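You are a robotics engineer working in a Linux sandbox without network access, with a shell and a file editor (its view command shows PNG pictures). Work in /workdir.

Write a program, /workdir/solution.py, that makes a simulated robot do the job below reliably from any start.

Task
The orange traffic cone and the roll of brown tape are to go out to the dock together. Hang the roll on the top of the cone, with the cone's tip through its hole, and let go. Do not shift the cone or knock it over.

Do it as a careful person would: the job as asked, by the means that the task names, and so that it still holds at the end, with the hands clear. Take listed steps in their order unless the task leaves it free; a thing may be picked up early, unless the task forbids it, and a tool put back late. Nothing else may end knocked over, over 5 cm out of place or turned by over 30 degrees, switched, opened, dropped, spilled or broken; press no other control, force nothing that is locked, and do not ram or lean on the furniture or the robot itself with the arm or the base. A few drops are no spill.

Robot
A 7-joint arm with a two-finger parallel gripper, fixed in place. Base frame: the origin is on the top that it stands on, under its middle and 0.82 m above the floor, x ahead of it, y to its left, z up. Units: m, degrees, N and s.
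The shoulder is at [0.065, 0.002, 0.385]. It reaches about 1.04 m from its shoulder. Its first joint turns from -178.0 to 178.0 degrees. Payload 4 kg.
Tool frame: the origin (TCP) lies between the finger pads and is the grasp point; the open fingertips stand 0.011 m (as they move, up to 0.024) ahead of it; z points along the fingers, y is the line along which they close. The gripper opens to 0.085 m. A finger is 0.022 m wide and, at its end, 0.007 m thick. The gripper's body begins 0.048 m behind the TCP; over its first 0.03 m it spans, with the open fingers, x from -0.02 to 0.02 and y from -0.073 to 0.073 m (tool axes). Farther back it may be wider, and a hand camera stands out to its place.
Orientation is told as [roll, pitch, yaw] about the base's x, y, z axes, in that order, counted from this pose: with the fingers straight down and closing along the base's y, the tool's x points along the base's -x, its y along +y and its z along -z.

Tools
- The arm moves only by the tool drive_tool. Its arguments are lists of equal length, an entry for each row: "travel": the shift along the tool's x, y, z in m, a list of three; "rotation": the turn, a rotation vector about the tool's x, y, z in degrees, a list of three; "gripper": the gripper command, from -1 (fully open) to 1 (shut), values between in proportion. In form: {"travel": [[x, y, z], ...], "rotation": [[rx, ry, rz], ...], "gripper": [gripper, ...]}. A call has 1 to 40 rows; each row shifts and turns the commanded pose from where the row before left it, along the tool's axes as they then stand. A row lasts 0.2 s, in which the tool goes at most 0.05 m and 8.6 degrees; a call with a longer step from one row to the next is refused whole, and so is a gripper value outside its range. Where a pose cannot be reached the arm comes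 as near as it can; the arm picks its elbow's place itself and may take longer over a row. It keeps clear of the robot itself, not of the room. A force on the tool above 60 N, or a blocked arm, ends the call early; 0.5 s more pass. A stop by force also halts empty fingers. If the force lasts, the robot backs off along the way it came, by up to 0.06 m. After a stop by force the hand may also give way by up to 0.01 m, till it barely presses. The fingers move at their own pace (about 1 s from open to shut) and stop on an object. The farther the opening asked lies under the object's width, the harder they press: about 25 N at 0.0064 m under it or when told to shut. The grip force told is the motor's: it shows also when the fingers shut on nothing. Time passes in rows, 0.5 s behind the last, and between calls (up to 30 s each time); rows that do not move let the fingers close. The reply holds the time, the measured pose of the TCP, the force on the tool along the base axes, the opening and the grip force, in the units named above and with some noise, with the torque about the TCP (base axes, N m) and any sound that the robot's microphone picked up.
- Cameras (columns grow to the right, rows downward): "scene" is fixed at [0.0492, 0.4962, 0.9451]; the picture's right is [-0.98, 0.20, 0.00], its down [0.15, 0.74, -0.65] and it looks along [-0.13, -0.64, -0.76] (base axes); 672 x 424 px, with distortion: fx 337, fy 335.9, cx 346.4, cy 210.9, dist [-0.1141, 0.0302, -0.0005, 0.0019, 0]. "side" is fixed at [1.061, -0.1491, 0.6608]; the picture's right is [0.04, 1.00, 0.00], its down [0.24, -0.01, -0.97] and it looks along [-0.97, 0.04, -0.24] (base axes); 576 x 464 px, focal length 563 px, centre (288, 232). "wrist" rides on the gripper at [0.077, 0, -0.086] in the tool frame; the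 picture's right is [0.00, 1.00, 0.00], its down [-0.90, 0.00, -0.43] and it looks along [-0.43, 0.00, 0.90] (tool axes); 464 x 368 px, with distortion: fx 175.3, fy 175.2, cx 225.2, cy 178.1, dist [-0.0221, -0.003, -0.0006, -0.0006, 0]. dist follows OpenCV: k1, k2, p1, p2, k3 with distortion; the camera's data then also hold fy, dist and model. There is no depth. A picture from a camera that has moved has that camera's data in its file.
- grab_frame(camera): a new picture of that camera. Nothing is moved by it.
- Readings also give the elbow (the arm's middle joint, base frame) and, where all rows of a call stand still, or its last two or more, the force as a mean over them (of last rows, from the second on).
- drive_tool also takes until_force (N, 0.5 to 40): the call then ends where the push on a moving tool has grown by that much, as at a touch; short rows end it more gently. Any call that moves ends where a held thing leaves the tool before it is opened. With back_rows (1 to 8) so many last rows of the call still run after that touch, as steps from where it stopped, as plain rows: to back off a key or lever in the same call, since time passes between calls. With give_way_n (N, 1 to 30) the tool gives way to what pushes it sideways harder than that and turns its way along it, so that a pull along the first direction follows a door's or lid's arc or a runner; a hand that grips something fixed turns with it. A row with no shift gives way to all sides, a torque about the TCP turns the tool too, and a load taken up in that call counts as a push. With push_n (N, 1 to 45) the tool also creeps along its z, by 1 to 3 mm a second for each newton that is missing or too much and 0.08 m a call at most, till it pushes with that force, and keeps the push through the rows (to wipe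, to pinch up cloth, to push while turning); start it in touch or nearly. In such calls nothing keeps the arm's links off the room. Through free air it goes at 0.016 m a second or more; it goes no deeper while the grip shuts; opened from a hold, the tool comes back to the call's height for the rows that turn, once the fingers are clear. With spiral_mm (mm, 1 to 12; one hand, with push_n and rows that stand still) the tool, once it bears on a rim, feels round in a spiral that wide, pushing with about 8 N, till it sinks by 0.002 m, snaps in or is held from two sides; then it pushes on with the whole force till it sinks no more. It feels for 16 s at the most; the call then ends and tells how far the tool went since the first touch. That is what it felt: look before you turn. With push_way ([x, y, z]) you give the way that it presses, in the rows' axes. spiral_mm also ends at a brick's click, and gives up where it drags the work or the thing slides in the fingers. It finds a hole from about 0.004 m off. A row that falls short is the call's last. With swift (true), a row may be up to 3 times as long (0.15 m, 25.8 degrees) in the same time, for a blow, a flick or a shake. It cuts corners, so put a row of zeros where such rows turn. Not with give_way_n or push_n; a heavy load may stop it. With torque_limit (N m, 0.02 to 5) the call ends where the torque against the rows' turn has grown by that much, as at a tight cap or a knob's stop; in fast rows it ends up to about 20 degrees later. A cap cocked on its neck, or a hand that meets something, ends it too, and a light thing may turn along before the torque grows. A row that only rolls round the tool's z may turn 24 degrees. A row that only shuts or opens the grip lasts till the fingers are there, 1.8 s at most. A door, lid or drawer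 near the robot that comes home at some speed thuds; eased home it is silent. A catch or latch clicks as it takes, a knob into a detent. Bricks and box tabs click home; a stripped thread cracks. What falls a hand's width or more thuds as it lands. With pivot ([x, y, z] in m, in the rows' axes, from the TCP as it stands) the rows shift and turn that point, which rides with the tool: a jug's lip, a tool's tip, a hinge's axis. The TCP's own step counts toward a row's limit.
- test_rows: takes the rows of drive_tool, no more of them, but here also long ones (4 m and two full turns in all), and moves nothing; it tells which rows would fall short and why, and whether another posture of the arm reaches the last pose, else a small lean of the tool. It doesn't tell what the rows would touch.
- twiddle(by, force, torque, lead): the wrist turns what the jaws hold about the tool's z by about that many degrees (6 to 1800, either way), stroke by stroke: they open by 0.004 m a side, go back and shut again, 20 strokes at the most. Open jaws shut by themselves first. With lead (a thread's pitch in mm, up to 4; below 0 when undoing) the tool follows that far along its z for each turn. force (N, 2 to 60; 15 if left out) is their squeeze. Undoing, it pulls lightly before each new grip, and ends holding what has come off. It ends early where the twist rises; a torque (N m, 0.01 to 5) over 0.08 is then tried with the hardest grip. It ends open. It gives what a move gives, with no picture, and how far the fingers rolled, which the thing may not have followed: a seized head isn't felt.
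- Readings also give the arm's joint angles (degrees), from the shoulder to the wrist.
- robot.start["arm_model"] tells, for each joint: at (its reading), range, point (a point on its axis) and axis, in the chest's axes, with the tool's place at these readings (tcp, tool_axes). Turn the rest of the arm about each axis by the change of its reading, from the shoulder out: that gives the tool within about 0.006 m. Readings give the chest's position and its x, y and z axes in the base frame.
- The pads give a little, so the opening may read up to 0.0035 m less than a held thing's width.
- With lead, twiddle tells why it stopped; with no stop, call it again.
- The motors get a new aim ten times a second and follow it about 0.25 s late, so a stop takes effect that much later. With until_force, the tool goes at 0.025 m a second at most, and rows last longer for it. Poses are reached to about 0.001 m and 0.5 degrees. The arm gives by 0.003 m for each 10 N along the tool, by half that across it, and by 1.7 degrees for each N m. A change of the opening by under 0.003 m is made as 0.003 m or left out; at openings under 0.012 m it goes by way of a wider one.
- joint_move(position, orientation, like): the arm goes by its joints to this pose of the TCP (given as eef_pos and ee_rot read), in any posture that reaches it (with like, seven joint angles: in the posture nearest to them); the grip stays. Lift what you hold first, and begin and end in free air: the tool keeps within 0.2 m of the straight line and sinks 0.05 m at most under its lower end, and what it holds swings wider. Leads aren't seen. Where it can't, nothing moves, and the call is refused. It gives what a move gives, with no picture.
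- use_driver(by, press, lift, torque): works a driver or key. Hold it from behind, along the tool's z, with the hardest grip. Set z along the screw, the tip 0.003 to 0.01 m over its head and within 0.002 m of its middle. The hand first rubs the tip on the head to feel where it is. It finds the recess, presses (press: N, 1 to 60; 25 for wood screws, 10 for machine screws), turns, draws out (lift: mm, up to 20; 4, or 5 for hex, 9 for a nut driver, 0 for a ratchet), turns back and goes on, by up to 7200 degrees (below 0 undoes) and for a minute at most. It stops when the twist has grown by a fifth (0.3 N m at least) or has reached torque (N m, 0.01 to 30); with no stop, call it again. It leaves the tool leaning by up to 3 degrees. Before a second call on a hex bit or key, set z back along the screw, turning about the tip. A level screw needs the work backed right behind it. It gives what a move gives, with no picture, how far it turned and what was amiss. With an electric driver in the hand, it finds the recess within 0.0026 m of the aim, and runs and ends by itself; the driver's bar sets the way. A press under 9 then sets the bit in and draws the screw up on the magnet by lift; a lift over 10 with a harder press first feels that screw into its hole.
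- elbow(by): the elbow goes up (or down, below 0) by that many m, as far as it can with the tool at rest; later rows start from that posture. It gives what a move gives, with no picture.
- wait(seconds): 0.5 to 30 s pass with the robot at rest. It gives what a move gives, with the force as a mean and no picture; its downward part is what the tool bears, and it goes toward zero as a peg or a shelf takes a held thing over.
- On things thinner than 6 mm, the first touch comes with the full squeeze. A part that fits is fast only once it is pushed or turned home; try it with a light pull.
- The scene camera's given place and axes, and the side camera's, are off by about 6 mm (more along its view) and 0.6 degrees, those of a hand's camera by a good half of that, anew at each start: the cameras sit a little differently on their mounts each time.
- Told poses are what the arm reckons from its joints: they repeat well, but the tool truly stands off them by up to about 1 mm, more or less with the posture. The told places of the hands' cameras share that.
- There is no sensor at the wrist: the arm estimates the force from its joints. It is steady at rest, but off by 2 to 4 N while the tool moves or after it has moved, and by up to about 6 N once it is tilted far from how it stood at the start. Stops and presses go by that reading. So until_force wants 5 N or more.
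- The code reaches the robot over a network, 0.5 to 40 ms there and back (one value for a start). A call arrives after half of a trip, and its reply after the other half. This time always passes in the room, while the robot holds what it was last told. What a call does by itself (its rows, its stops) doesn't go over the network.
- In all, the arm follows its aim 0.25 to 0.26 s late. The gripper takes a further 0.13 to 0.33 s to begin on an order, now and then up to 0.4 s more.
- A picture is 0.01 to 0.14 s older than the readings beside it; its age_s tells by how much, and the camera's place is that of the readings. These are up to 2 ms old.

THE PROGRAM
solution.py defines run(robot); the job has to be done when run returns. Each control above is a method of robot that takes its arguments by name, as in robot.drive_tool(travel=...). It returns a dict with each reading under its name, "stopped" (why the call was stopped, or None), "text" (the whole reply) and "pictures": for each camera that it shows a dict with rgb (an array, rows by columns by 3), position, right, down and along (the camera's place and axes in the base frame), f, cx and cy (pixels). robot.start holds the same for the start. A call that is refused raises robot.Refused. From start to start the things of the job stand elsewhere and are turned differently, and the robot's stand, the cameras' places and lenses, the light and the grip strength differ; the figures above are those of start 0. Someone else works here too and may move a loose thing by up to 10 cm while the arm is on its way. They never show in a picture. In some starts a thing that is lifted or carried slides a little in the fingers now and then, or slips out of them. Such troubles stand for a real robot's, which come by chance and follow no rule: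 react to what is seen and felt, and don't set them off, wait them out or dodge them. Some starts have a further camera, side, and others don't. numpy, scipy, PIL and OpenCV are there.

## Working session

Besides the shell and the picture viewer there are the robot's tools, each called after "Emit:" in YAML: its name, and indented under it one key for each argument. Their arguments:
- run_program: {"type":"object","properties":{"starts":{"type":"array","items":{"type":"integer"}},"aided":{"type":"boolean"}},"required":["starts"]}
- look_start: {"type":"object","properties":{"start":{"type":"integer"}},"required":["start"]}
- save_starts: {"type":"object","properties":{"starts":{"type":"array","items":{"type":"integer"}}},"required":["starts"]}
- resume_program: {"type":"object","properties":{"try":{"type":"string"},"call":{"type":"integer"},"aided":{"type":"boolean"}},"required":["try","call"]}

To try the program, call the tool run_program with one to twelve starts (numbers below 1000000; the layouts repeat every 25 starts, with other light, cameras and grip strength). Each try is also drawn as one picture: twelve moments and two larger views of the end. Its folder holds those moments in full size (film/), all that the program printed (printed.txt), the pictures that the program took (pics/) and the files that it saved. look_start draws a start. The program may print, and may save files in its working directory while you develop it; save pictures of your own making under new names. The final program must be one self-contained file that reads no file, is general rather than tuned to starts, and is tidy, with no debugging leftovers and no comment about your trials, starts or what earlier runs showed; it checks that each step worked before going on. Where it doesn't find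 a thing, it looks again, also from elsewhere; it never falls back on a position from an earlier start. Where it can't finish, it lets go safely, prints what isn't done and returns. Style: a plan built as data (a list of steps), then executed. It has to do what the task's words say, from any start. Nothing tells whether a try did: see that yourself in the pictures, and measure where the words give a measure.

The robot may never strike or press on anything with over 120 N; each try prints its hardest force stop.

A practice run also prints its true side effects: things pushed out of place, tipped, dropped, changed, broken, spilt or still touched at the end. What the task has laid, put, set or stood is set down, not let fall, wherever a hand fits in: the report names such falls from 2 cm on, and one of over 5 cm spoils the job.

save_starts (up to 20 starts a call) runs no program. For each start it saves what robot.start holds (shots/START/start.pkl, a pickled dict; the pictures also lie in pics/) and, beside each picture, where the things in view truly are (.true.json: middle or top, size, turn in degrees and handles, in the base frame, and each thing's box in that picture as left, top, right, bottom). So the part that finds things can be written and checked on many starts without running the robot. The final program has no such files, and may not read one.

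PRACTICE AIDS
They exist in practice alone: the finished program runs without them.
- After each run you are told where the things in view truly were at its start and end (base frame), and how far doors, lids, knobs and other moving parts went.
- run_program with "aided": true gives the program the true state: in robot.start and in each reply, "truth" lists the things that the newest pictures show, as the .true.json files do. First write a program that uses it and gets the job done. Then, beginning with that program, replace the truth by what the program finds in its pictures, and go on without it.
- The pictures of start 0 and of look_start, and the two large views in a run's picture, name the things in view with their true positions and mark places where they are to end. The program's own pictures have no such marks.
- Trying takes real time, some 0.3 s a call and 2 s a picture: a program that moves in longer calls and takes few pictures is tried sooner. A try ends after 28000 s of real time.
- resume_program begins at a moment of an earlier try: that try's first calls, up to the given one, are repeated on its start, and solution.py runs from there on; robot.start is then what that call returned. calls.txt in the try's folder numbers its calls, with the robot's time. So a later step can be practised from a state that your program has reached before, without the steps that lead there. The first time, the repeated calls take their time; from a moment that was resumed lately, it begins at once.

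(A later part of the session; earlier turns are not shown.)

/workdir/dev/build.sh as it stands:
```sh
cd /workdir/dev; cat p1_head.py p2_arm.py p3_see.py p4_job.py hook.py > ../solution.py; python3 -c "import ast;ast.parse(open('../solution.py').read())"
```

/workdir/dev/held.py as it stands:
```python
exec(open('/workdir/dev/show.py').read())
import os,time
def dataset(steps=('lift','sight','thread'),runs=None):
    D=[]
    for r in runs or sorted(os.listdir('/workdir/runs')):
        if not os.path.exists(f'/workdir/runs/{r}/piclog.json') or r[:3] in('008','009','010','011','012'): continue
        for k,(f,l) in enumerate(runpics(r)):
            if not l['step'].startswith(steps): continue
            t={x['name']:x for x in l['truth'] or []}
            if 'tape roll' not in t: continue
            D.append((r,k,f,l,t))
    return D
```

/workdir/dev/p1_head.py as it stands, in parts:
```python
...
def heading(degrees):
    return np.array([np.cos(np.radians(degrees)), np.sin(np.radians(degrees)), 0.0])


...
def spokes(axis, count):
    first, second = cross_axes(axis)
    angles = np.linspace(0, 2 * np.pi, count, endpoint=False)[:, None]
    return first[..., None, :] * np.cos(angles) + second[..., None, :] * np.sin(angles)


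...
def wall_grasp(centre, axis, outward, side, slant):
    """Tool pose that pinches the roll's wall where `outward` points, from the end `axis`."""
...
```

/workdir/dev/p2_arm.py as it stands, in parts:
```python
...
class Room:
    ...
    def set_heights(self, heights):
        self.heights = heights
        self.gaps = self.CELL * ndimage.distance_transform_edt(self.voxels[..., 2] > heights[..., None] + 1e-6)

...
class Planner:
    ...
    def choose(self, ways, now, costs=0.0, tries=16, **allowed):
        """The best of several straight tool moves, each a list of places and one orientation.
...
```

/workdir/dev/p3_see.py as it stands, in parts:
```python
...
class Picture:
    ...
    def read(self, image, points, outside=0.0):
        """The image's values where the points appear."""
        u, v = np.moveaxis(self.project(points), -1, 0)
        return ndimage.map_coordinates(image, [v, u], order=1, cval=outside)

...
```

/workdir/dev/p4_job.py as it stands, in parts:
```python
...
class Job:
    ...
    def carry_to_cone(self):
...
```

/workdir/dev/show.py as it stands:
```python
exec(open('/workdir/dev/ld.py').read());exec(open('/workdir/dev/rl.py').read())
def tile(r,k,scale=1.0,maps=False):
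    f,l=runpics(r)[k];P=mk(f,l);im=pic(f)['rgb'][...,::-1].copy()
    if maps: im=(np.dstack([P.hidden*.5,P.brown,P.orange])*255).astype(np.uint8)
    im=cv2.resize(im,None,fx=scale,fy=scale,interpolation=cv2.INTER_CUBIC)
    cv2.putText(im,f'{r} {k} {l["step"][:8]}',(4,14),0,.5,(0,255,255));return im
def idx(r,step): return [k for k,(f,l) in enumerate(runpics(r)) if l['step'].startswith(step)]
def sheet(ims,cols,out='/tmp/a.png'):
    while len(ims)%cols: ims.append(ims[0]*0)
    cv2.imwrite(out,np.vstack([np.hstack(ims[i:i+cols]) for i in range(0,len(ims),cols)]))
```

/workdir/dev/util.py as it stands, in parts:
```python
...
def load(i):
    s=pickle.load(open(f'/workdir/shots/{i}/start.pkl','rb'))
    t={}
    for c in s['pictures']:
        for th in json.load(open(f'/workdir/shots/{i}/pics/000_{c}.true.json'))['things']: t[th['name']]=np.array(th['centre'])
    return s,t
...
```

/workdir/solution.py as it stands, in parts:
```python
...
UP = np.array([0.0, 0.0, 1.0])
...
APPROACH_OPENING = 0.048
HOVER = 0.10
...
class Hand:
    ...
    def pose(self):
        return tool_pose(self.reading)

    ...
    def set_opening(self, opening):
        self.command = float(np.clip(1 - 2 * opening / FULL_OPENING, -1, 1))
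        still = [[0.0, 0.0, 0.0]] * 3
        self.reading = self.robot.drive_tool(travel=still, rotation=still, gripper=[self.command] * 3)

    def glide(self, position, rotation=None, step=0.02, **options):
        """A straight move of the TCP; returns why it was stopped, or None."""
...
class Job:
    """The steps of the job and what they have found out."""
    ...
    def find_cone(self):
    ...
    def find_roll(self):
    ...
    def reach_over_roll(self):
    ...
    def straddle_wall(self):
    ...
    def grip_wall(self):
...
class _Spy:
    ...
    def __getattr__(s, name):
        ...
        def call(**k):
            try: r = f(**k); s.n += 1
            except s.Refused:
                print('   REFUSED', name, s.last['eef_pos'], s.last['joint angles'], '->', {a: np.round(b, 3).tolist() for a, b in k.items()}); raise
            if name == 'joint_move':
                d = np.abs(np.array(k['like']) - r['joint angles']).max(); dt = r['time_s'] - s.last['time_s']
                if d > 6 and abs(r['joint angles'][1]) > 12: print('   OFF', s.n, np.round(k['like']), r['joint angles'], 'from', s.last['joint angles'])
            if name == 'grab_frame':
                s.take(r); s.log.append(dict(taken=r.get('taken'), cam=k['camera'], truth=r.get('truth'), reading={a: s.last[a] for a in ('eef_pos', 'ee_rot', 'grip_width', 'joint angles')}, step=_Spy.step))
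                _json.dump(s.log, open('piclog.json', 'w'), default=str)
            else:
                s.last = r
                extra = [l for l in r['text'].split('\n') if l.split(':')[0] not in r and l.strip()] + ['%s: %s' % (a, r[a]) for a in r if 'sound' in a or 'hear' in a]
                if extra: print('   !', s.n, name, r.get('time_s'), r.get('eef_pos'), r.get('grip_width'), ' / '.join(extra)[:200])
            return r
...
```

View /workdir/runs/017_start21/film.png

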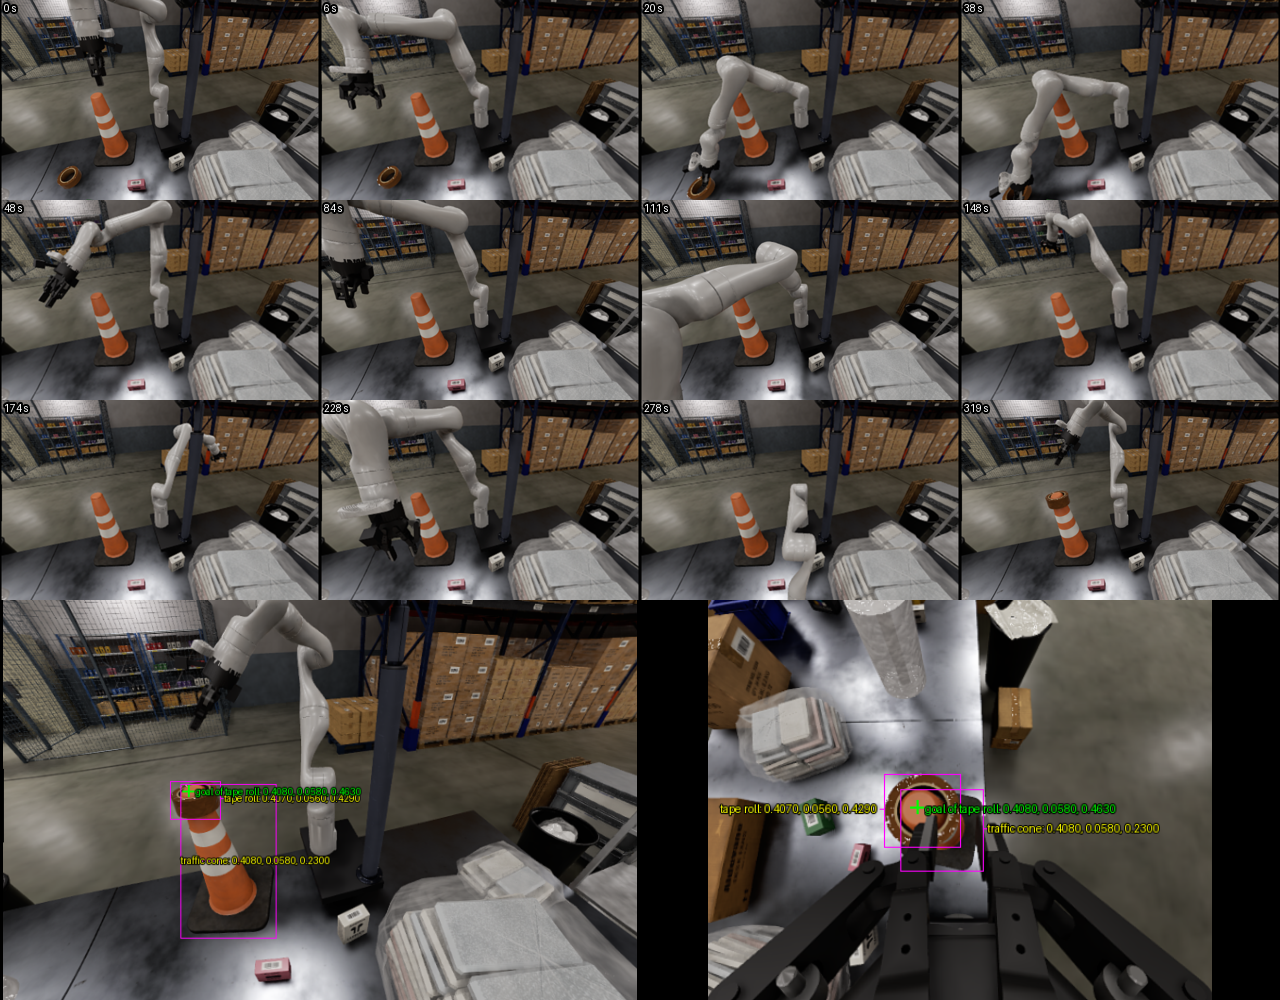

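```bash
cd /workdir/runs; for r in 008 009 010 011 012; do echo "== $r"; cut -c1-200 ${r}_start6/printed.txt | head -30; done; tail -40 012_start6/solution.py | cut -c1-200
```

```text
== 008
start 24.5 [0.5158, -0.4809, 0.0575] F [-0.6, -0.2, -0.7] w 0.0484 0.1  [0.557, -0.461, 0.024] 0 inhand [ -6.1 -44.2  34.9]
shut 27.2 [0.5157, -0.4814, 0.0583] F [-1.4, -1.2, 0.9] w 0.0226 36.9  [0.553, -0.458, 0.024] 0 inhand [-10.8 -43.8  32.9]
up 28.3 [0.5167, -0.4809, 0.0696] F [-1.1, -0.2, -3.1] w 0.0226 36.4  [0.554, -0.457, 0.036] 1 inhand [-11.  -43.9  32.3]
up 29.0 [0.5154, -0.4806, 0.0815] F [-0.4, 0.1, -2.5] w 0.0226 36.9  [0.553, -0.458, 0.048] 1 inhand [ -9.9 -43.2  32.9]
up 29.8 [0.5154, -0.4817, 0.0933] F [0.4, 0.6, -3.3] w 0.0226 36.7  [0.553, -0.458, 0.06] 1 inhand [-10.6 -43.9  32.3]
up 30.5 [0.5155, -0.4812, 0.1057] F [-0.9, 0.8, -3.1] w 0.0226 36.8  [0.553, -0.458, 0.072] 1 inhand [-10.4 -43.6  32.8]
up 31.6 [0.516, -0.4807, 0.1182] F [-0.7, -0.1, -1.3] w 0.0 17.4 stopped in row 1: the held thi [0.541, -0.542, 0.024] 0 inhand [  6.6  21.9 112.8]
up 32.5 [0.5163, -0.4806, 0.1302] F [-0.6, 0.3, -0.7] w 0.0 21.2  [0.541, -0.541, 0.024] 0 inhand [ -0.2  21.5 122.8]
up 33.6 [0.5158, -0.481, 0.1422] F [0.0, -0.7, -1.4] w 0.0 21.1  [0.541, -0.541, 0.024] 0 inhand [ -6.2  20.9 133.2]
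up 34.6 [0.5156, -0.4809, 0.1545] F [0.1, -0.7, -2.0] w 0.0 21.4  [0.541, -0.541, 0.024] 0 inhand [-12.2  20.7 143.9]
up 35.5 [0.5157, -0.4804, 0.1663] F [-0.1, -0.4, -1.8] w 0.0 21.0  [0.541, -0.541, 0.024] 0 inhand [-17.9  21.2 154.2]
== 009
start 24.5 [0.5158, -0.4809, 0.0575] F [-0.6, -0.2, -0.7] w 0.0484 0.1  [0.557, -0.461, 0.024] 0 inhand [ -6.1 -44.2  34.9]
shut 27.2 [0.5157, -0.4814, 0.0435] F [-0.5, -1.1, 2.8] w 0.025 36.9  [0.55, -0.456, 0.024] 0 inhand [ -6.4 -42.8  18.3]
up 28.7 [0.516, -0.4813, 0.0544] F [0.1, 1.0, -2.4] w 0.025 36.4  [0.55, -0.456, 0.035] 0 inhand [ -6.5 -42.4  18.2]
up 30.6 [0.5154, -0.4808, 0.0656] F [-0.6, 0.5, -2.9] w 0.025 36.4  [0.55, -0.455, 0.047] 1 inhand [ -6.3 -43.   17.8]
up 31.5 [0.5156, -0.4812, 0.077] F [-1.0, 0.0, -3.4] w 0.025 37.0  [0.55, -0.455, 0.058] 1 inhand [ -6.8 -43.2  17.9]
up 32.4 [0.5156, -0.4814, 0.0893] F [-1.1, 0.2, -2.0] w 0.025 36.6  [0.55, -0.456, 0.07] 1 inhand [ -6.5 -42.6  18.5]
up 33.9 [0.5169, -0.4809, 0.1017] F [0.4, -0.3, -2.5] w 0.025 36.9  [0.551, -0.455, 0.083] 1 inhand [ -6.7 -42.7  17.7]
up 34.7 [0.5158, -0.4813, 0.1145] F [0.7, -0.1, -2.9] w 0.025 36.8  [0.55, -0.456, 0.095] 1 inhand [ -6.6 -42.4  18.6]
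up 35.4 [0.5162, -0.481, 0.1262] F [0.3, -0.2, -2.5] w 0.025 36.7  [0.551, -0.455, 0.107] 1 inhand [ -6.5 -43.3  18.3]
up 36.5 [0.5165, -0.4812, 0.1383] F [0.3, 0.2, -2.1] w 0.025 37.0  [0.551, -0.455, 0.119] 1 inhand [ -6.9 -43.2  18.2]
up 37.5 [0.5162, -0.4821, 0.1503] F [1.0, 0.5, -2.0] w 0.025 36.6  [0.551, -0.456, 0.131] 1 inhand [ -6.7 -43.4  18.4]
== 010
start 24.5 [0.5158, -0.4809, 0.0575] F [-0.6, -0.2, -0.7] w 0.0484 0.1  [0.557, -0.461, 0.024] 0 inhand [ -6.1 -44.2  34.9]
shut 27.2 [0.516, -0.4814, 0.0538] F [0.1, -1.0, 1.2] w 0.0238 36.9  [0.553, -0.457, 0.024] 0 inhand [ -9.4 -44.2  28.5]
up 28.7 [0.5168, -0.4816, 0.0654] F [0.0, 1.4, -2.6] w 0.0238 36.4  [0.553, -0.457, 0.036] 1 inhand [ -9.9 -43.5  28.1]
up 30.2 [0.5164, -0.4812, 0.0762] F [-0.6, 0.9, -1.7] w 0.0238 36.4  [0.553, -0.457, 0.047] 1 inhand [ -9.4 -43.5  28.2]
up 30.9 [0.516, -0.4817, 0.0894] F [0.7, 0.0, -2.8] w 0.0238 37.0  [0.553, -0.457, 0.06] 1 inhand [ -9.6 -44.2  28.3]
up 31.7 [0.5158, -0.4816, 0.1008] F [0.6, 0.7, -3.1] w 0.0238 37.0  [0.553, -0.457, 0.072] 1 inhand [ -9.1 -44.2  27.9]
up 32.4 [0.5157, -0.4807, 0.1123] F [-0.6, 0.2, -2.4] w 0.0238 36.4  [0.553, -0.456, 0.083] 1 inhand [ -9.4 -44.4  28.3]
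up 33.2 [0.5162, -0.4811, 0.1248] F [1.0, -0.4, -2.9] w 0.0238 36.9  [0.553, -0.457, 0.096] 1 inhand [ -9.  -43.6  27.9]
up 34.1 [0.5165, -0.4814, 0.137] F [0.9, 0.5, -2.0] w 0.0238 36.9  [0.553, -0.457, 0.108] 1 inhand [ -9.5 -43.5  28. ]
up 35.1 [0.5157, -0.4808, 0.1488] F [-0.3, 0.5, -2.5] w 0.0238 37.1  [0.553, -0.456, 0.12] 1 inhand [ -9.2 -44.5  27.8]
up 36.0 [0.516, -0.4809, 0.1607] F [-0.9, 0.3, -2.7] w 0.0238 36.5  [0.553, -0.457, 0.132] 1 inhand [ -8.8 -43.6  28. ]
== 011
start 24.5 [0.5158, -0.4809, 0.0575] F [-0.6, -0.2, -0.7] w 0.0484 0.1  [0.557, -0.461, 0.024] 0 inhand [ -6.1 -44.2  34.9]
shut 27.2 [0.516, -0.4816, 0.0605] F [-0.6, -1.1, 0.7] w 0.0226 36.9  [0.554, -0.459, 0.024] 0 inhand [-11.2 -43.8  35.2]
up 28.0 [0.5157, -0.4806, 0.071] F [-0.5, 0.3, -2.5] w 0.0226 36.4  [0.554, -0.458, 0.035] 1 inhand [-10.7 -44.   35. ]
up 28.7 [0.5158, -0.481, 0.0832] F [0.7, 1.4, -2.7] w 0.0226 36.4  [0.554, -0.459, 0.047] 1 inhand [-10.6 -43.3  35.7]
up 29.5 [0.5152, -0.4809, 0.0957] F [-0.1, 0.6, -1.8] w 0.0226 36.6  [0.554, -0.458, 0.06] 1 inhand [-10.6 -44.3  35.1]
up 30.2 [0.516, -0.4816, 0.1077] F [-1.0, 0.2, -2.8] w 0.0226 37.0  [0.555, -0.459, 0.072] 1 inhand [-10.3 -44.2  35.2]
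up 31.0 [0.5157, -0.4809, 0.1197] F [0.5, -0.2, -3.1] w 0.0226 36.4  [0.554, -0.458, 0.084] 1 inhand [-10.8 -44.   34.9]
up 31.9 [0.516, -0.4806, 0.1314] F [0.7, 1.3, -2.4] w 0.0226 36.9  [0.555, -0.458, 0.096] 1 inhand [-10.  -44.3  35. ]
up 32.9 [0.5162, -0.4811, 0.1437] F [0.9, 0.9, -3.0] w 0.0226 36.5  [0.555, -0.458, 0.108] 1 inhand [-10.8 -44.5  34.9]
up 33.8 [0.5161, -0.4814, 0.1561] F [0.2, -0.2, -2.8] w 0.0226 36.5  [0.555, -0.458, 0.12] 1 inhand [-11.1 -44.7  35.3]
up 34.8 [0.516, -0.4808, 0.1683] F [0.5, 0.0, -3.1] w 0.0226 36.7  [0.555, -0.458, 0.133] 1 inhand [-10.2 -44.4  34.8]
== 012
start 24.5 [0.5158, -0.4809, 0.0575] F [-0.6, -0.2, -0.7] w 0.0484 0.1  [0.557, -0.461, 0.024] 0 inhand [ -6.1 -44.2  34.9]
shut 27.2 [0.5157, -0.4814, 0.0583] F [-1.4, -1.2, 0.9] w 0.0226 36.9  [0.553, -0.458, 0.024] 0 inhand [-10.8 -43.8  32.9]
up 28.2 [0.515, -0.4808, 0.0692] F [-1.6, 0.3, -3.0] w 0.0226 36.4  [0.553, -0.458, 0.035] 0 inhand [-10.1 -43.9  33.3]
up 28.9 [0.5155, -0.4807, 0.0819] F [-0.2, 0.3, -2.3] w 0.0226 36.4  [0.553, -0.458, 0.048] 1 inhand [-10.3 -43.2  33.2]
up 29.7 [0.5153, -0.4813, 0.0934] F [0.3, 0.1, -3.2] w 0.0226 36.6  [0.553, -0.458, 0.06] 1 inhand [-10.3 -43.8  32.5]
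up 30.4 [0.5156, -0.4814, 0.1063] F [0.0, 0.4, -2.4] w 0.0226 36.9  [0.553, -0.458, 0.073] 1 inhand [-10.5 -43.6  32.3]
up 31.2 [0.515, -0.4811, 0.1176] F [0.5, -0.5, -2.6] w 0.0226 36.4  [0.553, -0.458, 0.084] 1 inhand [-10.1 -43.9  32.8]
up 31.9 [0.5154, -0.4806, 0.1293] F [0.5, 1.5, -2.1] w 0.0226 36.9  [0.553, -0.457, 0.096] 1 inhand [-10.5 -43.8  32.4]
up 32.9 [0.5157, -0.481, 0.1417] F [0.6, 0.9, -2.7] w 0.0226 36.9  [0.554, -0.458, 0.108] 1 inhand [-10.  -44.   33.1]
up 33.8 [0.5159, -0.4812, 0.1545] F [0.5, -0.1, -2.7] w 0.0226 37.1  [0.554, -0.458, 0.121] 1 inhand [-10.1 -44.   32.7]
up 34.8 [0.5157, -0.4804, 0.1662] F [0.2, 0.3, -3.2] w 0.0226 36.5  [0.554, -0.457, 0.133] 1 inhand [-10.  -44.2  32.5]
up 35.7 [0.5163, -0.4812, 0.1784] F [-0.2, -0.1, -2.8] w 0.0226 37.3  [0.554, -0.458, 0.145] 1 inhand [-10.2 -43.7  32.6]
up 36.6 [0.5157, -0.4812, 0.1906] F [0.8, -0.2, -1.9] w 0.0226 37.0  [0.554, -0.458, 0.157] 1 inhand [-10.  -44.2  32.9]
up 37.6 [0.5158, -0.4811, 0.2027] F [1.0, 0.2, -1.9] w 0.0226 37.5  [0.554, -0.458, 0.169] 1 inhand [-10.1 -44.   33. ]
up 38.5 [0.5158, -0.4803, 0.2145] F [1.1, 0.1, -2.3] w 0.0226 36.9  [0.554, -0.457, 0.181] 1 inhand [-10.1 -44.2  32.7]
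up 39.5 [0.5161, -0.4805, 0.226] F [-0.2, -0.3, -3.0] w 0.0226 37.3  [0.554, -0.457, 0.192] 1 inhand [-10.7 -44.1  33. ]
up 40.4 [0.5162, -0.4806, 0.2383] F [0.1, 0.0, -2.4] w 0.0226 37.2  [0.554, -0.457, 0.204] 1 inhand [-10.8 -44.1  33.2]
up 41.4 [0.5162, -0.481, 0.25] F [0.1, 0.5, -1.1] w 0.0226 37.0  [0.554, -0.458, 0.216] 1 inhand [-10.4 -43.7  33.1]
    ("let go", Job.let_go),
    ("draw the hand back", Job.draw_back),
    ("check the result", Job.check_result),
]


def run(robot):
    job = Job(robot)
    names = [name for name, _ in PLAN]
    index, setbacks = 0, 0
    while index < len(PLAN):
        name, step = PLAN[index]
        try:
            step(job)
            index += 1
        except (Setback, robot.Refused) as setback:
            print(f"{name}: {setback}")
            setbacks += 1
            resume = getattr(setback, "resume", None) or name
            if setbacks > 5 or resume not in names:
                print("Not done: the roll does not hang on the cone.")
                return
            index = names.index(resume)
    print("Done: the roll hangs on the cone.")
DEEP=0.0

def run(robot):
    h=Hand(robot,None,None);h.command=1-2*APPROACH_OPENING/FULL_OPENING
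    def truth(tag,cams=('wrist',)):
        T={}
        for c in cams:
            r=robot.grab_frame(camera=c)
            T.update({t['name']:t for t in r['truth']})
        r=h.reading;p,R=h.pose;t=T['tape roll']
        print(tag,r['time_s'],r['eef_pos'],'F',r['ft_force'],'w',r['grip_width'],r['gripper_force'],(r['stopped'] or '')[:30],t['centre'],t['tilt'],'inhand',(R.T@(np.array(t['centre'])-p)*1e3).round(1
    truth('start')
    h.glide(h.pose[0]-UP*DEEP)
    h.set_opening(0);truth('shut')
    for k in range(16):
        h.glide(h.pose[0]+UP*.012,step=.012);truth('up')
```

```bash
cd /workdir/dev; cat > hook_bite.py <<'E'

# ---- grip comparison (practice only)
def _run(robot):
    global BITE
    job = Job(robot); job.note = lambda *a, **k: None
    job.find_cone(); lost = True; n = 0; fails = 0
    while n < 12 and fails < 6:
        BITE = _BITES[n % len(_BITES)]
        try:
            if lost: job.find_roll()
            lost = True
            job.reach_over_roll(); job.straddle_wall(); job.grip_wall()
        except (Setback, robot.Refused) as e:
            print('   setback', e); fails += 1; continue
        n += 1
        def inhand():
            robot.grab_frame(camera='wrist'); tcp, tool = job.hand.pose
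            return tool.T @ (np.array(robot.T['tape roll']['centre']) - tcp), np.array(robot.T['tape roll']['centre']), robot.T['tape roll']['tilt']
        a = inhand(); tcp, tool = job.hand.pose
        job.hand.glide(tcp + 0.007 * UP, step=0.012); job.hand.glide(tcp + 0.1 * UP, step=0.012)
        z = job.hand.pose[0][2] - tcp[2]
        if job.hand.opening > 0.009: job.hand.reading = robot.wait(seconds=1.0)
        b = inhand(); held = job.hand.opening > 0.009
        print('CYCLE bite %.0f' % (1e3 * BITE), 'held' if held else 'LOST at %.0f' % (1e3 * z), 'slide', (1e3 * tool @ (b[0] - a[0])).round() if held else (1e3 * (b[1] - a[1])).round(), 'tilt', b[2], 'toolx', tool[:2, 0].round(1), 'grip', job.hand.reading['gripper_force'])
        if held:
            job.hand.glide(tcp + 0.02 * UP); job.hand.glide(tcp, step=0.005, until_force=7); job.hand.set_opening(APPROACH_OPENING); job.hand.glide(tcp + HOVER * UP); lost = False
        else: job.last_seen = [job.hand.pose[0]]
        job.room.load = None
E
sh build.sh; echo "_BITES=(0.016,0.032)" >> ../solution.py; cat hook_bite.py >> ../solution.py; sed -i "s/^                if extra: print/                if extra and 0: print/" ../solution.py
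```

```text
(no output)
```

Emit:
run_program:
  starts: [17,19,30,35,41,7]
  aided: true

```text
start 17: the program ran to its end; ended at 378 s after 289 calls; force stops 0; side effects: none; picture: runs/018_start17/film.png
truly, at the start (base frame, m): tape roll middle [0.845, 0.083, 0.024], turned 33.0 degrees; traffic cone middle [0.388, 0.018, 0.23], turned -20.0 degrees
truly, at the end (base frame, m): tape roll middle [0.877, 0.097, 0.024], turned 34.0 degrees; traffic cone middle [0.388, 0.018, 0.23], turned -20.0 degrees; film roll middle [1.13, 0.24, 0.17], turned 90.0 degrees
   setback the roll has moved
CYCLE bite 16 held slide [-0. -0.  0.] tilt 0 toolx [0.8 0.4] grip 34.6
CYCLE bite 32 held slide [ 0. -0.  0.] tilt 0 toolx [0.7 0.6] grip 34.5
CYCLE bite 16 LOST at 101 slide [ -2. 121.   2.] tilt 2 toolx [0.8 0.4] grip 17.8
CYCLE bite 32 LOST at 70 slide [  6. -12.  -1.] tilt 0 toolx [ 0.9 -0. ] grip 19.1
CYCLE bite 16 held slide [ 0. -0.  0.] tilt 0 toolx [ 0.8 -0.3] grip 35.1
CYCLE bite 32 held slide [ 5. -1. -5.] tilt 9 toolx [ 0.8 -0.3] grip 35.0
CYCLE bite 16 LOST at 65 slide [ -2. -10.   0.] tilt 0 toolx [ 0.8 -0.3] grip 27.8
CYCLE bite 32 held slide [0. 0. 0.] tilt 0 toolx [ 0.6 -0.6] grip 34.8
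CYCLE bite 16 held slide [-0. -1.  0.] tilt 0 toolx [ 0.6 -0.6] grip 34.0
CYCLE bite 32 held slide [ 0. -0. -4.] tilt 2 toolx [ 0.6 -0.7] grip 34.8
   setback the roll lies otherwise than planned for
CYCLE bite 16 held slide [-0. -0.  1.] tilt 0 toolx [ 0.6 -0.6] grip 34.7
CYCLE bite 32 held slide [-0.  0.  1.] tilt 0 toolx [ 0.6 -0.6] grip 34.9

start 19: the program ran to its end; ended at 1165 s after 538 calls; force stops 0; side effects: table tape tipped; table tape on the floor; table tape was dropped, not set down; picture: runs/018_start19/film.png
truly, at the start (base frame, m): tape roll middle [0.658, 0.049, 0.024], turned 147.0 degrees; traffic cone middle [0.321, 0.105, 0.23], turned 13.0 degrees
truly, at the end (base frame, m): traffic cone middle [0.321, 0.105, 0.23], turned 13.0 degrees; bagged bundle middle [0.75, 0.62, 0.1], turned 110.0 degrees; tea box middle [0.5, 0.42, 0.035], turned 160.0 degrees; carton middle [0.3, 0.92, 0.06], turned -180.0 degrees; soap box middle [0.3, 0.35, 0.03], turned 170.0 degrees
   setback the roll has moved
CYCLE bite 16 LOST at 88 slide [ 28. -65.   0.] tilt 0 toolx [0.8 0.2] grip 24.1
CYCLE bite 32 held slide [-0. -1. -3.] tilt 1 toolx [-0.1 -0.9] grip 41.7
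CYCLE bite 16 held slide [-0.  1. -0.] tilt 0 toolx [-0.  -0.9] grip 42.0
CYCLE bite 32 held slide [ 0. -1. -6.] tilt 0 toolx [ 0.2 -0.8] grip 41.9
CYCLE bite 16 held slide [ 1. -2. -1.] tilt 5 toolx [ 0.2 -0.9] grip 42.1
CYCLE bite 32 held slide [-1. -0. -1.] tilt 1 toolx [ 0.2 -0.9] grip 41.8
CYCLE bite 16 held slide [1. 0. 1.] tilt 0 toolx [ 0.2 -0.8] grip 42.3
CYCLE bite 32 held slide [ 0.  0. -0.] tilt 2 toolx [ 0.4 -0.8] grip 42.0
CYCLE bite 16 held slide [ 1. -0. -0.] tilt 0 toolx [ 0.6 -0.6] grip 41.6
CYCLE bite 32 held slide [0. 1. 0.] tilt 1 toolx [ 0.6 -0.7] grip 41.7
CYCLE bite 16 LOST at 59 slide [  -3. -164. -811.] tilt 171 toolx [ 0.6 -0.6] grip 32.4
   setback the roll is nowhere to be seen
   setback the roll is not where it was
   setback the roll is nowhere to be seen
   setback the roll is not where it was
   setback the roll is not where it was

start 30: the program ran to its end; ended at 378 s after 283 calls; force stops 0; side effects: none; picture: runs/018_start30/film.png
truly, at the start (base frame, m): tape roll middle [0.73, 0.12, 0.024], turned 22.0 degrees; traffic cone middle [0.306, 0.017, 0.23], turned -64.0 degrees
truly, at the end (base frame, m): tape roll middle [0.697, 0.314, 0.024], turned -72.0 degrees; traffic cone middle [0.306, 0.017, 0.23], turned -64.0 degrees; film roll middle [0.93, 0.19, 0.17], turned 90.0 degrees; bagged bundle middle [0.6, 0.57, 0.1], turned 110.0 degrees; tea box middle [0.35, 0.37, 0.035], turned 160.0 degrees
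   setback the roll is not where it was
CYCLE bite 16 LOST at 67 slide [-8.  0.  2.] tilt 2 toolx [ 0.6 -0.6] grip 25.9
CYCLE bite 32 LOST at 101 slide [ 5. 31.  3.] tilt 2 toolx [ 0.4 -0.8] grip 17.1
CYCLE bite 16 LOST at 85 slide [ 2. 47.  0.] tilt 0 toolx [0.8 0.4] grip 28.3
CYCLE bite 32 held slide [ 1.  0. -1.] tilt 4 toolx [ 0.9 -0. ] grip 37.0
CYCLE bite 16 held slide [-1. -1. -0.] tilt 0 toolx [ 0.9 -0. ] grip 36.3
CYCLE bite 32 held slide [ 5. -0. -6.] tilt 12 toolx [ 0.9 -0.1] grip 37.0
CYCLE bite 16 held slide [ 2.  0. -1.] tilt 3 toolx [ 0.9 -0.1] grip 37.0
CYCLE bite 32 held slide [11.  0. -8.] tilt 16 toolx [ 0.9 -0.1] grip 36.3
CYCLE bite 16 LOST at 77 slide [-1. 50.  0.] tilt 0 toolx [0.9 0.2] grip 28.9
CYCLE bite 32 held slide [ 3. -2. -4.] tilt 4 toolx [ 0.7 -0.5] grip 36.9
CYCLE bite 16 held slide [-1.  0. -0.] tilt 0 toolx [ 0.7 -0.5] grip 37.1
CYCLE bite 32 held slide [0. 0. 0.] tilt 0 toolx [ 0.7 -0.5] grip 37.0

start 35: the program ran to its end; ended at 311 s after 239 calls; force stops 0; side effects: none; picture: runs/018_start35/film.png
truly, at the start (base frame, m): tape roll middle [0.704, 0.195, 0.024], turned 44.0 degrees; traffic cone middle [0.319, 0.12, 0.23], turned -108.0 degrees
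truly, at the end (base frame, m): tape roll middle [0.735, 0.175, 0.024], turned 32.0 degrees; traffic cone middle [0.319, 0.12, 0.23], turned -108.0 degrees; film roll middle [1.08, 0.24, 0.17], turned 90.0 degrees; tea box middle [0.5, 0.42, 0.035], turned 160.0 degrees
CYCLE bite 16 held slide [-0. -0.  0.] tilt 0 toolx [0.5 0.7] grip 43.7
CYCLE bite 32 LOST at 73 slide [ 14. -15.   0.] tilt 0 toolx [0.5 0.7] grip 22.8
CYCLE bite 16 held slide [-1.  0.  0.] tilt 0 toolx [0.8 0.4] grip 43.8
CYCLE bite 32 held slide [ 1. -0. -0.] tilt 1 toolx [0.8 0.4] grip 44.3
CYCLE bite 16 held slide [-1.  0. -0.] tilt 0 toolx [0.8 0.4] grip 43.6
CYCLE bite 32 held slide [ 1. -1.  0.] tilt 1 toolx [0.8 0.4] grip 43.5
CYCLE bite 16 held slide [-1.  0.  0.] tilt 0 toolx [0.8 0.4] grip 44.0
CYCLE bite 32 held slide [ 1. -1. -0.] tilt 1 toolx [0.8 0.4] grip 43.8
CYCLE bite 16 held slide [-0.  0.  0.] tilt 0 toolx [0.8 0.4] grip 44.1
CYCLE bite 32 held slide [ 0.  0. -0.] tilt 0 toolx [0.8 0.4] grip 43.7
CYCLE bite 16 held slide [-0. -1. -0.] tilt 0 toolx [0.8 0.4] grip 43.3
CYCLE bite 32 held slide [ 1. -1. -2.] tilt 1 toolx [0.8 0.4] grip 43.6

start 41: the program ran to its end; ended at 336 s after 263 calls; force stops 0; side effects: none; picture: runs/018_start41/film.png
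truly, at the start (base frame, m): tape roll middle [0.619, 0.176, 0.024], turned 91.0 degrees; traffic cone middle [0.277, 0.17, 0.23], turned 93.0 degrees
truly, at the end (base frame, m): tape roll middle [0.553, 0.227, 0.024], turned -36.0 degrees; traffic cone middle [0.277, 0.17, 0.23], turned 93.0 degrees; tea box middle [0.4, 0.42, 0.035], turned 160.0 degrees; film roll middle [0.98, 0.24, 0.17], turned 90.0 degrees; bagged bundle middle [0.65, 0.62, 0.1], turned 110.0 degrees; soap box middle [0.2, 0.35, 0.03], turned 170.0 degrees
CYCLE bite 16 LOST at 101 slide [-102.   66.    3.] tilt 2 toolx [0.1 0.9] grip 17.3
CYCLE bite 32 held slide [-0. -0.  0.] tilt 1 toolx [ 0.6 -0.6] grip 36.2
CYCLE bite 16 LOST at 100 slide [16.  1.  0.] tilt 0 toolx [ 0.6 -0.6] grip 20.3
CYCLE bite 32 held slide [-0.  1.  0.] tilt 0 toolx [ 0.6 -0.6] grip 36.3
CYCLE bite 16 held slide [ 0. -0.  1.] tilt 0 toolx [ 0.7 -0.5] grip 35.5
CYCLE bite 32 LOST at 53 slide [ 3. -2. -1.] tilt 0 toolx [ 0.7 -0.5] grip 27.1
CYCLE bite 16 held slide [-1.  0.  1.] tilt 0 toolx [-0.2  0.9] grip 35.6
CYCLE bite 32 held slide [ 0.  0. -0.] tilt 1 toolx [0.1 0.9] grip 35.7
CYCLE bite 16 LOST at 75 slide [ 21. -19.   3.] tilt 3 toolx [0.  0.9] grip 26.7
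CYCLE bite 32 held slide [ 1.  0. -0.] tilt 1 toolx [0.1 0.9] grip 35.8
CYCLE bite 16 held slide [ 1. -0.  0.] tilt 0 toolx [0.1 0.9] grip 35.7
CYCLE bite 32 held slide [ 1. -0. -0.] tilt 1 toolx [0.  0.9] grip 36.0

start 7: the program ran to its end; ended at 360 s after 263 calls; force stops 0; side effects: none; picture: runs/018_start7/film.png
truly, at the start (base frame, m): tape roll middle [0.729, 0.052, 0.024], turned -38.0 degrees; traffic cone middle [0.436, 0.107, 0.23], turned -84.0 degrees
truly, at the end (base frame, m): tape roll middle [0.83, 0.155, 0.024], turned 14.0 degrees; traffic cone middle [0.436, 0.107, 0.23], turned -84.0 degrees; film roll middle [1.03, 0.24, 0.17], turned 90.0 degrees; tea box middle [0.45, 0.42, 0.035], turned 160.0 degrees; bagged bundle middle [0.7, 0.62, 0.1], turned 110.0 degrees
   setback the roll has moved
CYCLE bite 16 held slide [-1.  1.  0.] tilt 0 toolx [0.7 0.6] grip 36.4
CYCLE bite 32 held slide [-0.  0.  0.] tilt 1 toolx [0.7 0.6] grip 36.0
CYCLE bite 16 held slide [-1. -1.  1.] tilt 0 toolx [0.6 0.6] grip 36.8
CYCLE bite 32 held slide [1. 1. 0.] tilt 0 toolx [0.7 0.6] grip 37.0
CYCLE bite 16 held slide [ 0.  1. -0.] tilt 0 toolx [0.7 0.6] grip 37.3
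CYCLE bite 32 held slide [1. 1. 1.] tilt 3 toolx [0.7 0.6] grip 37.2
CYCLE bite 16 held slide [-0.  1.  0.] tilt 0 toolx [0.5 0.7] grip 37.2
CYCLE bite 32 held slide [-0.  0. -0.] tilt 0 toolx [0.6 0.6] grip 37.0
CYCLE bite 16 held slide [ 0.  1. -0.] tilt 0 toolx [0.6 0.6] grip 36.3
   setback the roll lies otherwise than planned for
CYCLE bite 32 held slide [ 6.  4. -9.] tilt 12 toolx [0.7 0.6] grip 36.8
CYCLE bite 16 held slide [ 0. -1.  1.] tilt 1 toolx [0.8 0.4] grip 36.0
CYCLE bite 32 LOST at 101 slide [ 27. -52.   0.] tilt 0 toolx [0.6 0.6] grip 26.6
```

```bash
cd /workdir/dev; sh build.sh; cat > t6.py <<'E'
exec(open('/workdir/dev/held.py').read())
class Fake:
    Refused=RuntimeError
    def __init__(s,st): s.start=st
Job.note=lambda s,*a,**k:None
BITE=0.019
for n in range(25):
    st,t=load(n);job=Job(Fake(st));job.room.cone=t['traffic cone']*[1,1,0];job.room.set_heights(job.room.heights*0);job.travel=lambda g:None
    row=[]
    for slant in (5,12,20,30):
        o=[]
        for side in (1,-1):
            tcp,tool=wall_grasp(np.zeros(3),UP,heading(0),side,slant);job.room.load=tool.T@-tcp,tool.T@UP
            try: job.carry_to_cone();o.append('%2.0f'%job.planner.last[1])
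            except Setback: o.append('--')
        ways=[]
        for out in spokes(UP,24):
            for side in (1,-1):
                tcp,tool=wall_grasp(t['tape roll'],UP,out,side,slant);ways.append((tcp+np.array([.1*UP,.05*UP,0*UP]),tool))
        job.room.load=None
        c=job.planner.choose(ways,job.hand.joints,at_bench=True)
        row.append('%d: %s pick %s'%(slant,'/'.join(o),'   --   ' if c is None else '%.3f %2.0f'%job.planner.last[:2]))
    print('%2d'%n,t['traffic cone'][:2],t['tape roll'][:2],' | '.join(row))
print(np.degrees(job.arm.low),np.degrees(job.arm.high))
E
python3 t6.py
```

```text
 0 [ 0.131 -0.396] [0.036 0.255] 5: 18/17 pick 0.022 14 | 12: 17/15 pick 0.028 17 | 20: 16/20 pick 0.033 22 | 30: 15/25 pick 0.037 24
 1 [ 0.353 -0.006] [0.705 0.32 ] 5: 15/15 pick 0.070 15 | 12: 15/15 pick 0.083 20 | 20: 16/15 pick 0.094 28 | 30: 17/15 pick 0.088 35
 2 [0.329 0.021] [0.677 0.129] 5: 14/15 pick 0.063 33 | 12: 14/15 pick 0.067 32 | 20: 15/16 pick 0.060 41 | 30: 16/16 pick 0.063 28
 3 [ 0.374 -0.002] [0.677 0.156] 5: 15/16 pick 0.069 32 | 12: 15/15 pick 0.061 34 | 20: 16/15 pick 0.077 39 | 30: 20/16 pick 0.074 42
 4 [0.317 0.167] [-0.004 -0.366] 5: 15/16 pick 0.096 33 | 12: 17/18 pick 0.096 39 | 20: 23/23 pick 0.094 44 | 30: 25/24 pick 0.088 40
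 5 [0.306 0.017] [0.73 0.12] 5: 12/13 pick 0.039 23 | 12: 12/13 pick 0.046 30 | 20: 15/15 pick 0.060 24 | 30: 16/16 pick 0.063 33
 6 [ 0.407 -0.161] [ 0.557 -0.461] 5: 16/15 pick 0.078 22 | 12: 15/15 pick 0.060 22 | 20: 16/16 pick 0.091 21 | 30: 15/15 pick 0.068 38
 7 [0.436 0.107] [0.729 0.052] 5: 15/16 pick 0.062 23 | 12: 17/16 pick 0.064 20 | 20: 18/16 pick 0.065 16 | 30: 19/17 pick 0.088 19
 8 [0.408 0.057] [0.751 0.138] 5: 17/15 pick 0.058 22 | 12: 16/16 pick 0.063 25 | 20: 15/16 pick 0.066 19 | 30: 27/28 pick 0.077 17
 9 [0.332 0.04 ] [0.688 0.095] 5: 14/15 pick 0.056 27 | 12: 15/15 pick 0.061 23 | 20: 15/15 pick 0.065 24 | 30: 16/17 pick 0.088 33
10 [0.319 0.12 ] [0.704 0.195] 5: 13/15 pick 0.066 23 | 12: 15/15 pick 0.069 22 | 20: 16/15 pick 0.074 25 | 30: 17/17 pick 0.062 17
11 [0.223 0.215] [0.309 0.643] 5: 10/15 pick 0.046 23 | 12: 14/15 pick 0.046 17 | 20: 16/15 pick 0.049 32 | 30: 17/15 pick 0.050 39
12 [0.535 0.126] [0.87  0.104] 5: 17/15 pick    --    | 12: 17/15 pick    --    | 20: 16/20 pick 0.068 10 | 30: 15/18 pick 0.064 19
13 [0.417 0.311] [ 0.054 -0.286] 5: 15/16 pick 0.096 16 | 12: 15/15 pick 0.096 21 | 20: 17/15 pick 0.094 28 | 30: 16/19 pick 0.088 35
14 [0.349 0.033] [0.784 0.219] 5: 15/15 pick 0.026 11 | 12: 15/15 pick 0.050 17 | 20: 16/17 pick 0.063 22 | 30: 23/20 pick 0.083 21
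15 [0.503 0.128] [0.894 0.09 ] 5: 15/18 pick    --    | 12: 15/18 pick    --    | 20: 24/22 pick 0.064  3 | 30: 20/18 pick 0.070 15
16 [0.277 0.17 ] [0.619 0.176] 5: 11/15 pick 0.063 29 | 12: 15/15 pick 0.063 25 | 20: 16/16 pick 0.064 25 | 30: 16/15 pick 0.062 18
17 [0.388 0.018] [0.845 0.083] 5: 16/15 pick    --    | 12: 16/15 pick    --    | 20: 18/15 pick 0.041 13 | 30: 22/19 pick 0.069 19
18 [0.431 0.052] [0.753 0.252] 5: 15/18 pick 0.073 15 | 12: 15/16 pick 0.083 19 | 20: 16/17 pick 0.087 25 | 30: 18/18 pick 0.088 34
19 [0.321 0.105] [0.658 0.049] 5: 13/15 pick 0.063 33 | 12: 15/15 pick 0.065 28 | 20: 15/15 pick 0.066 23 | 30: 15/15 pick 0.072 16
20 [0.299 0.098] [0.71  0.174] 5: 10/14 pick 0.060 23 | 12: 13/14 pick 0.062 21 | 20: 15/15 pick 0.063 24 | 30: 15/16 pick 0.060 22
21 [0.408 0.058] [0.686 0.205] 5: 15/16 pick 0.062 25 | 12: 16/15 pick 0.063 31 | 20: 15/17 pick 0.068 37 | 30: 16/15 pick 0.060 32
22 [0.338 0.04 ] [0.636 0.06 ] 5: 15/15 pick 0.060 32 | 12: 15/15 pick 0.065 30 | 20: 15/15 pick 0.065 26 | 30: 17/16 pick 0.065 32
23 [0.333 0.019] [0.782 0.216] 5: 14/15 pick 0.029 12 | 12: 15/15 pick 0.053 18 | 20: 15/16 pick 0.070 22 | 30: 15/16 pick 0.078 30
24 [0.281 0.093] [0.741 0.131] 5:  8/13 pick 0.053 22 | 12: 11/12 pick 0.061 26 | 20: 15/15 pick 0.067 32 | 30: 19/15 pick 0.068 38
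[-175. -126. -175.    2. -175. -117. -175.] [175. 126. 175. 145. 175. 117. 175.]
```

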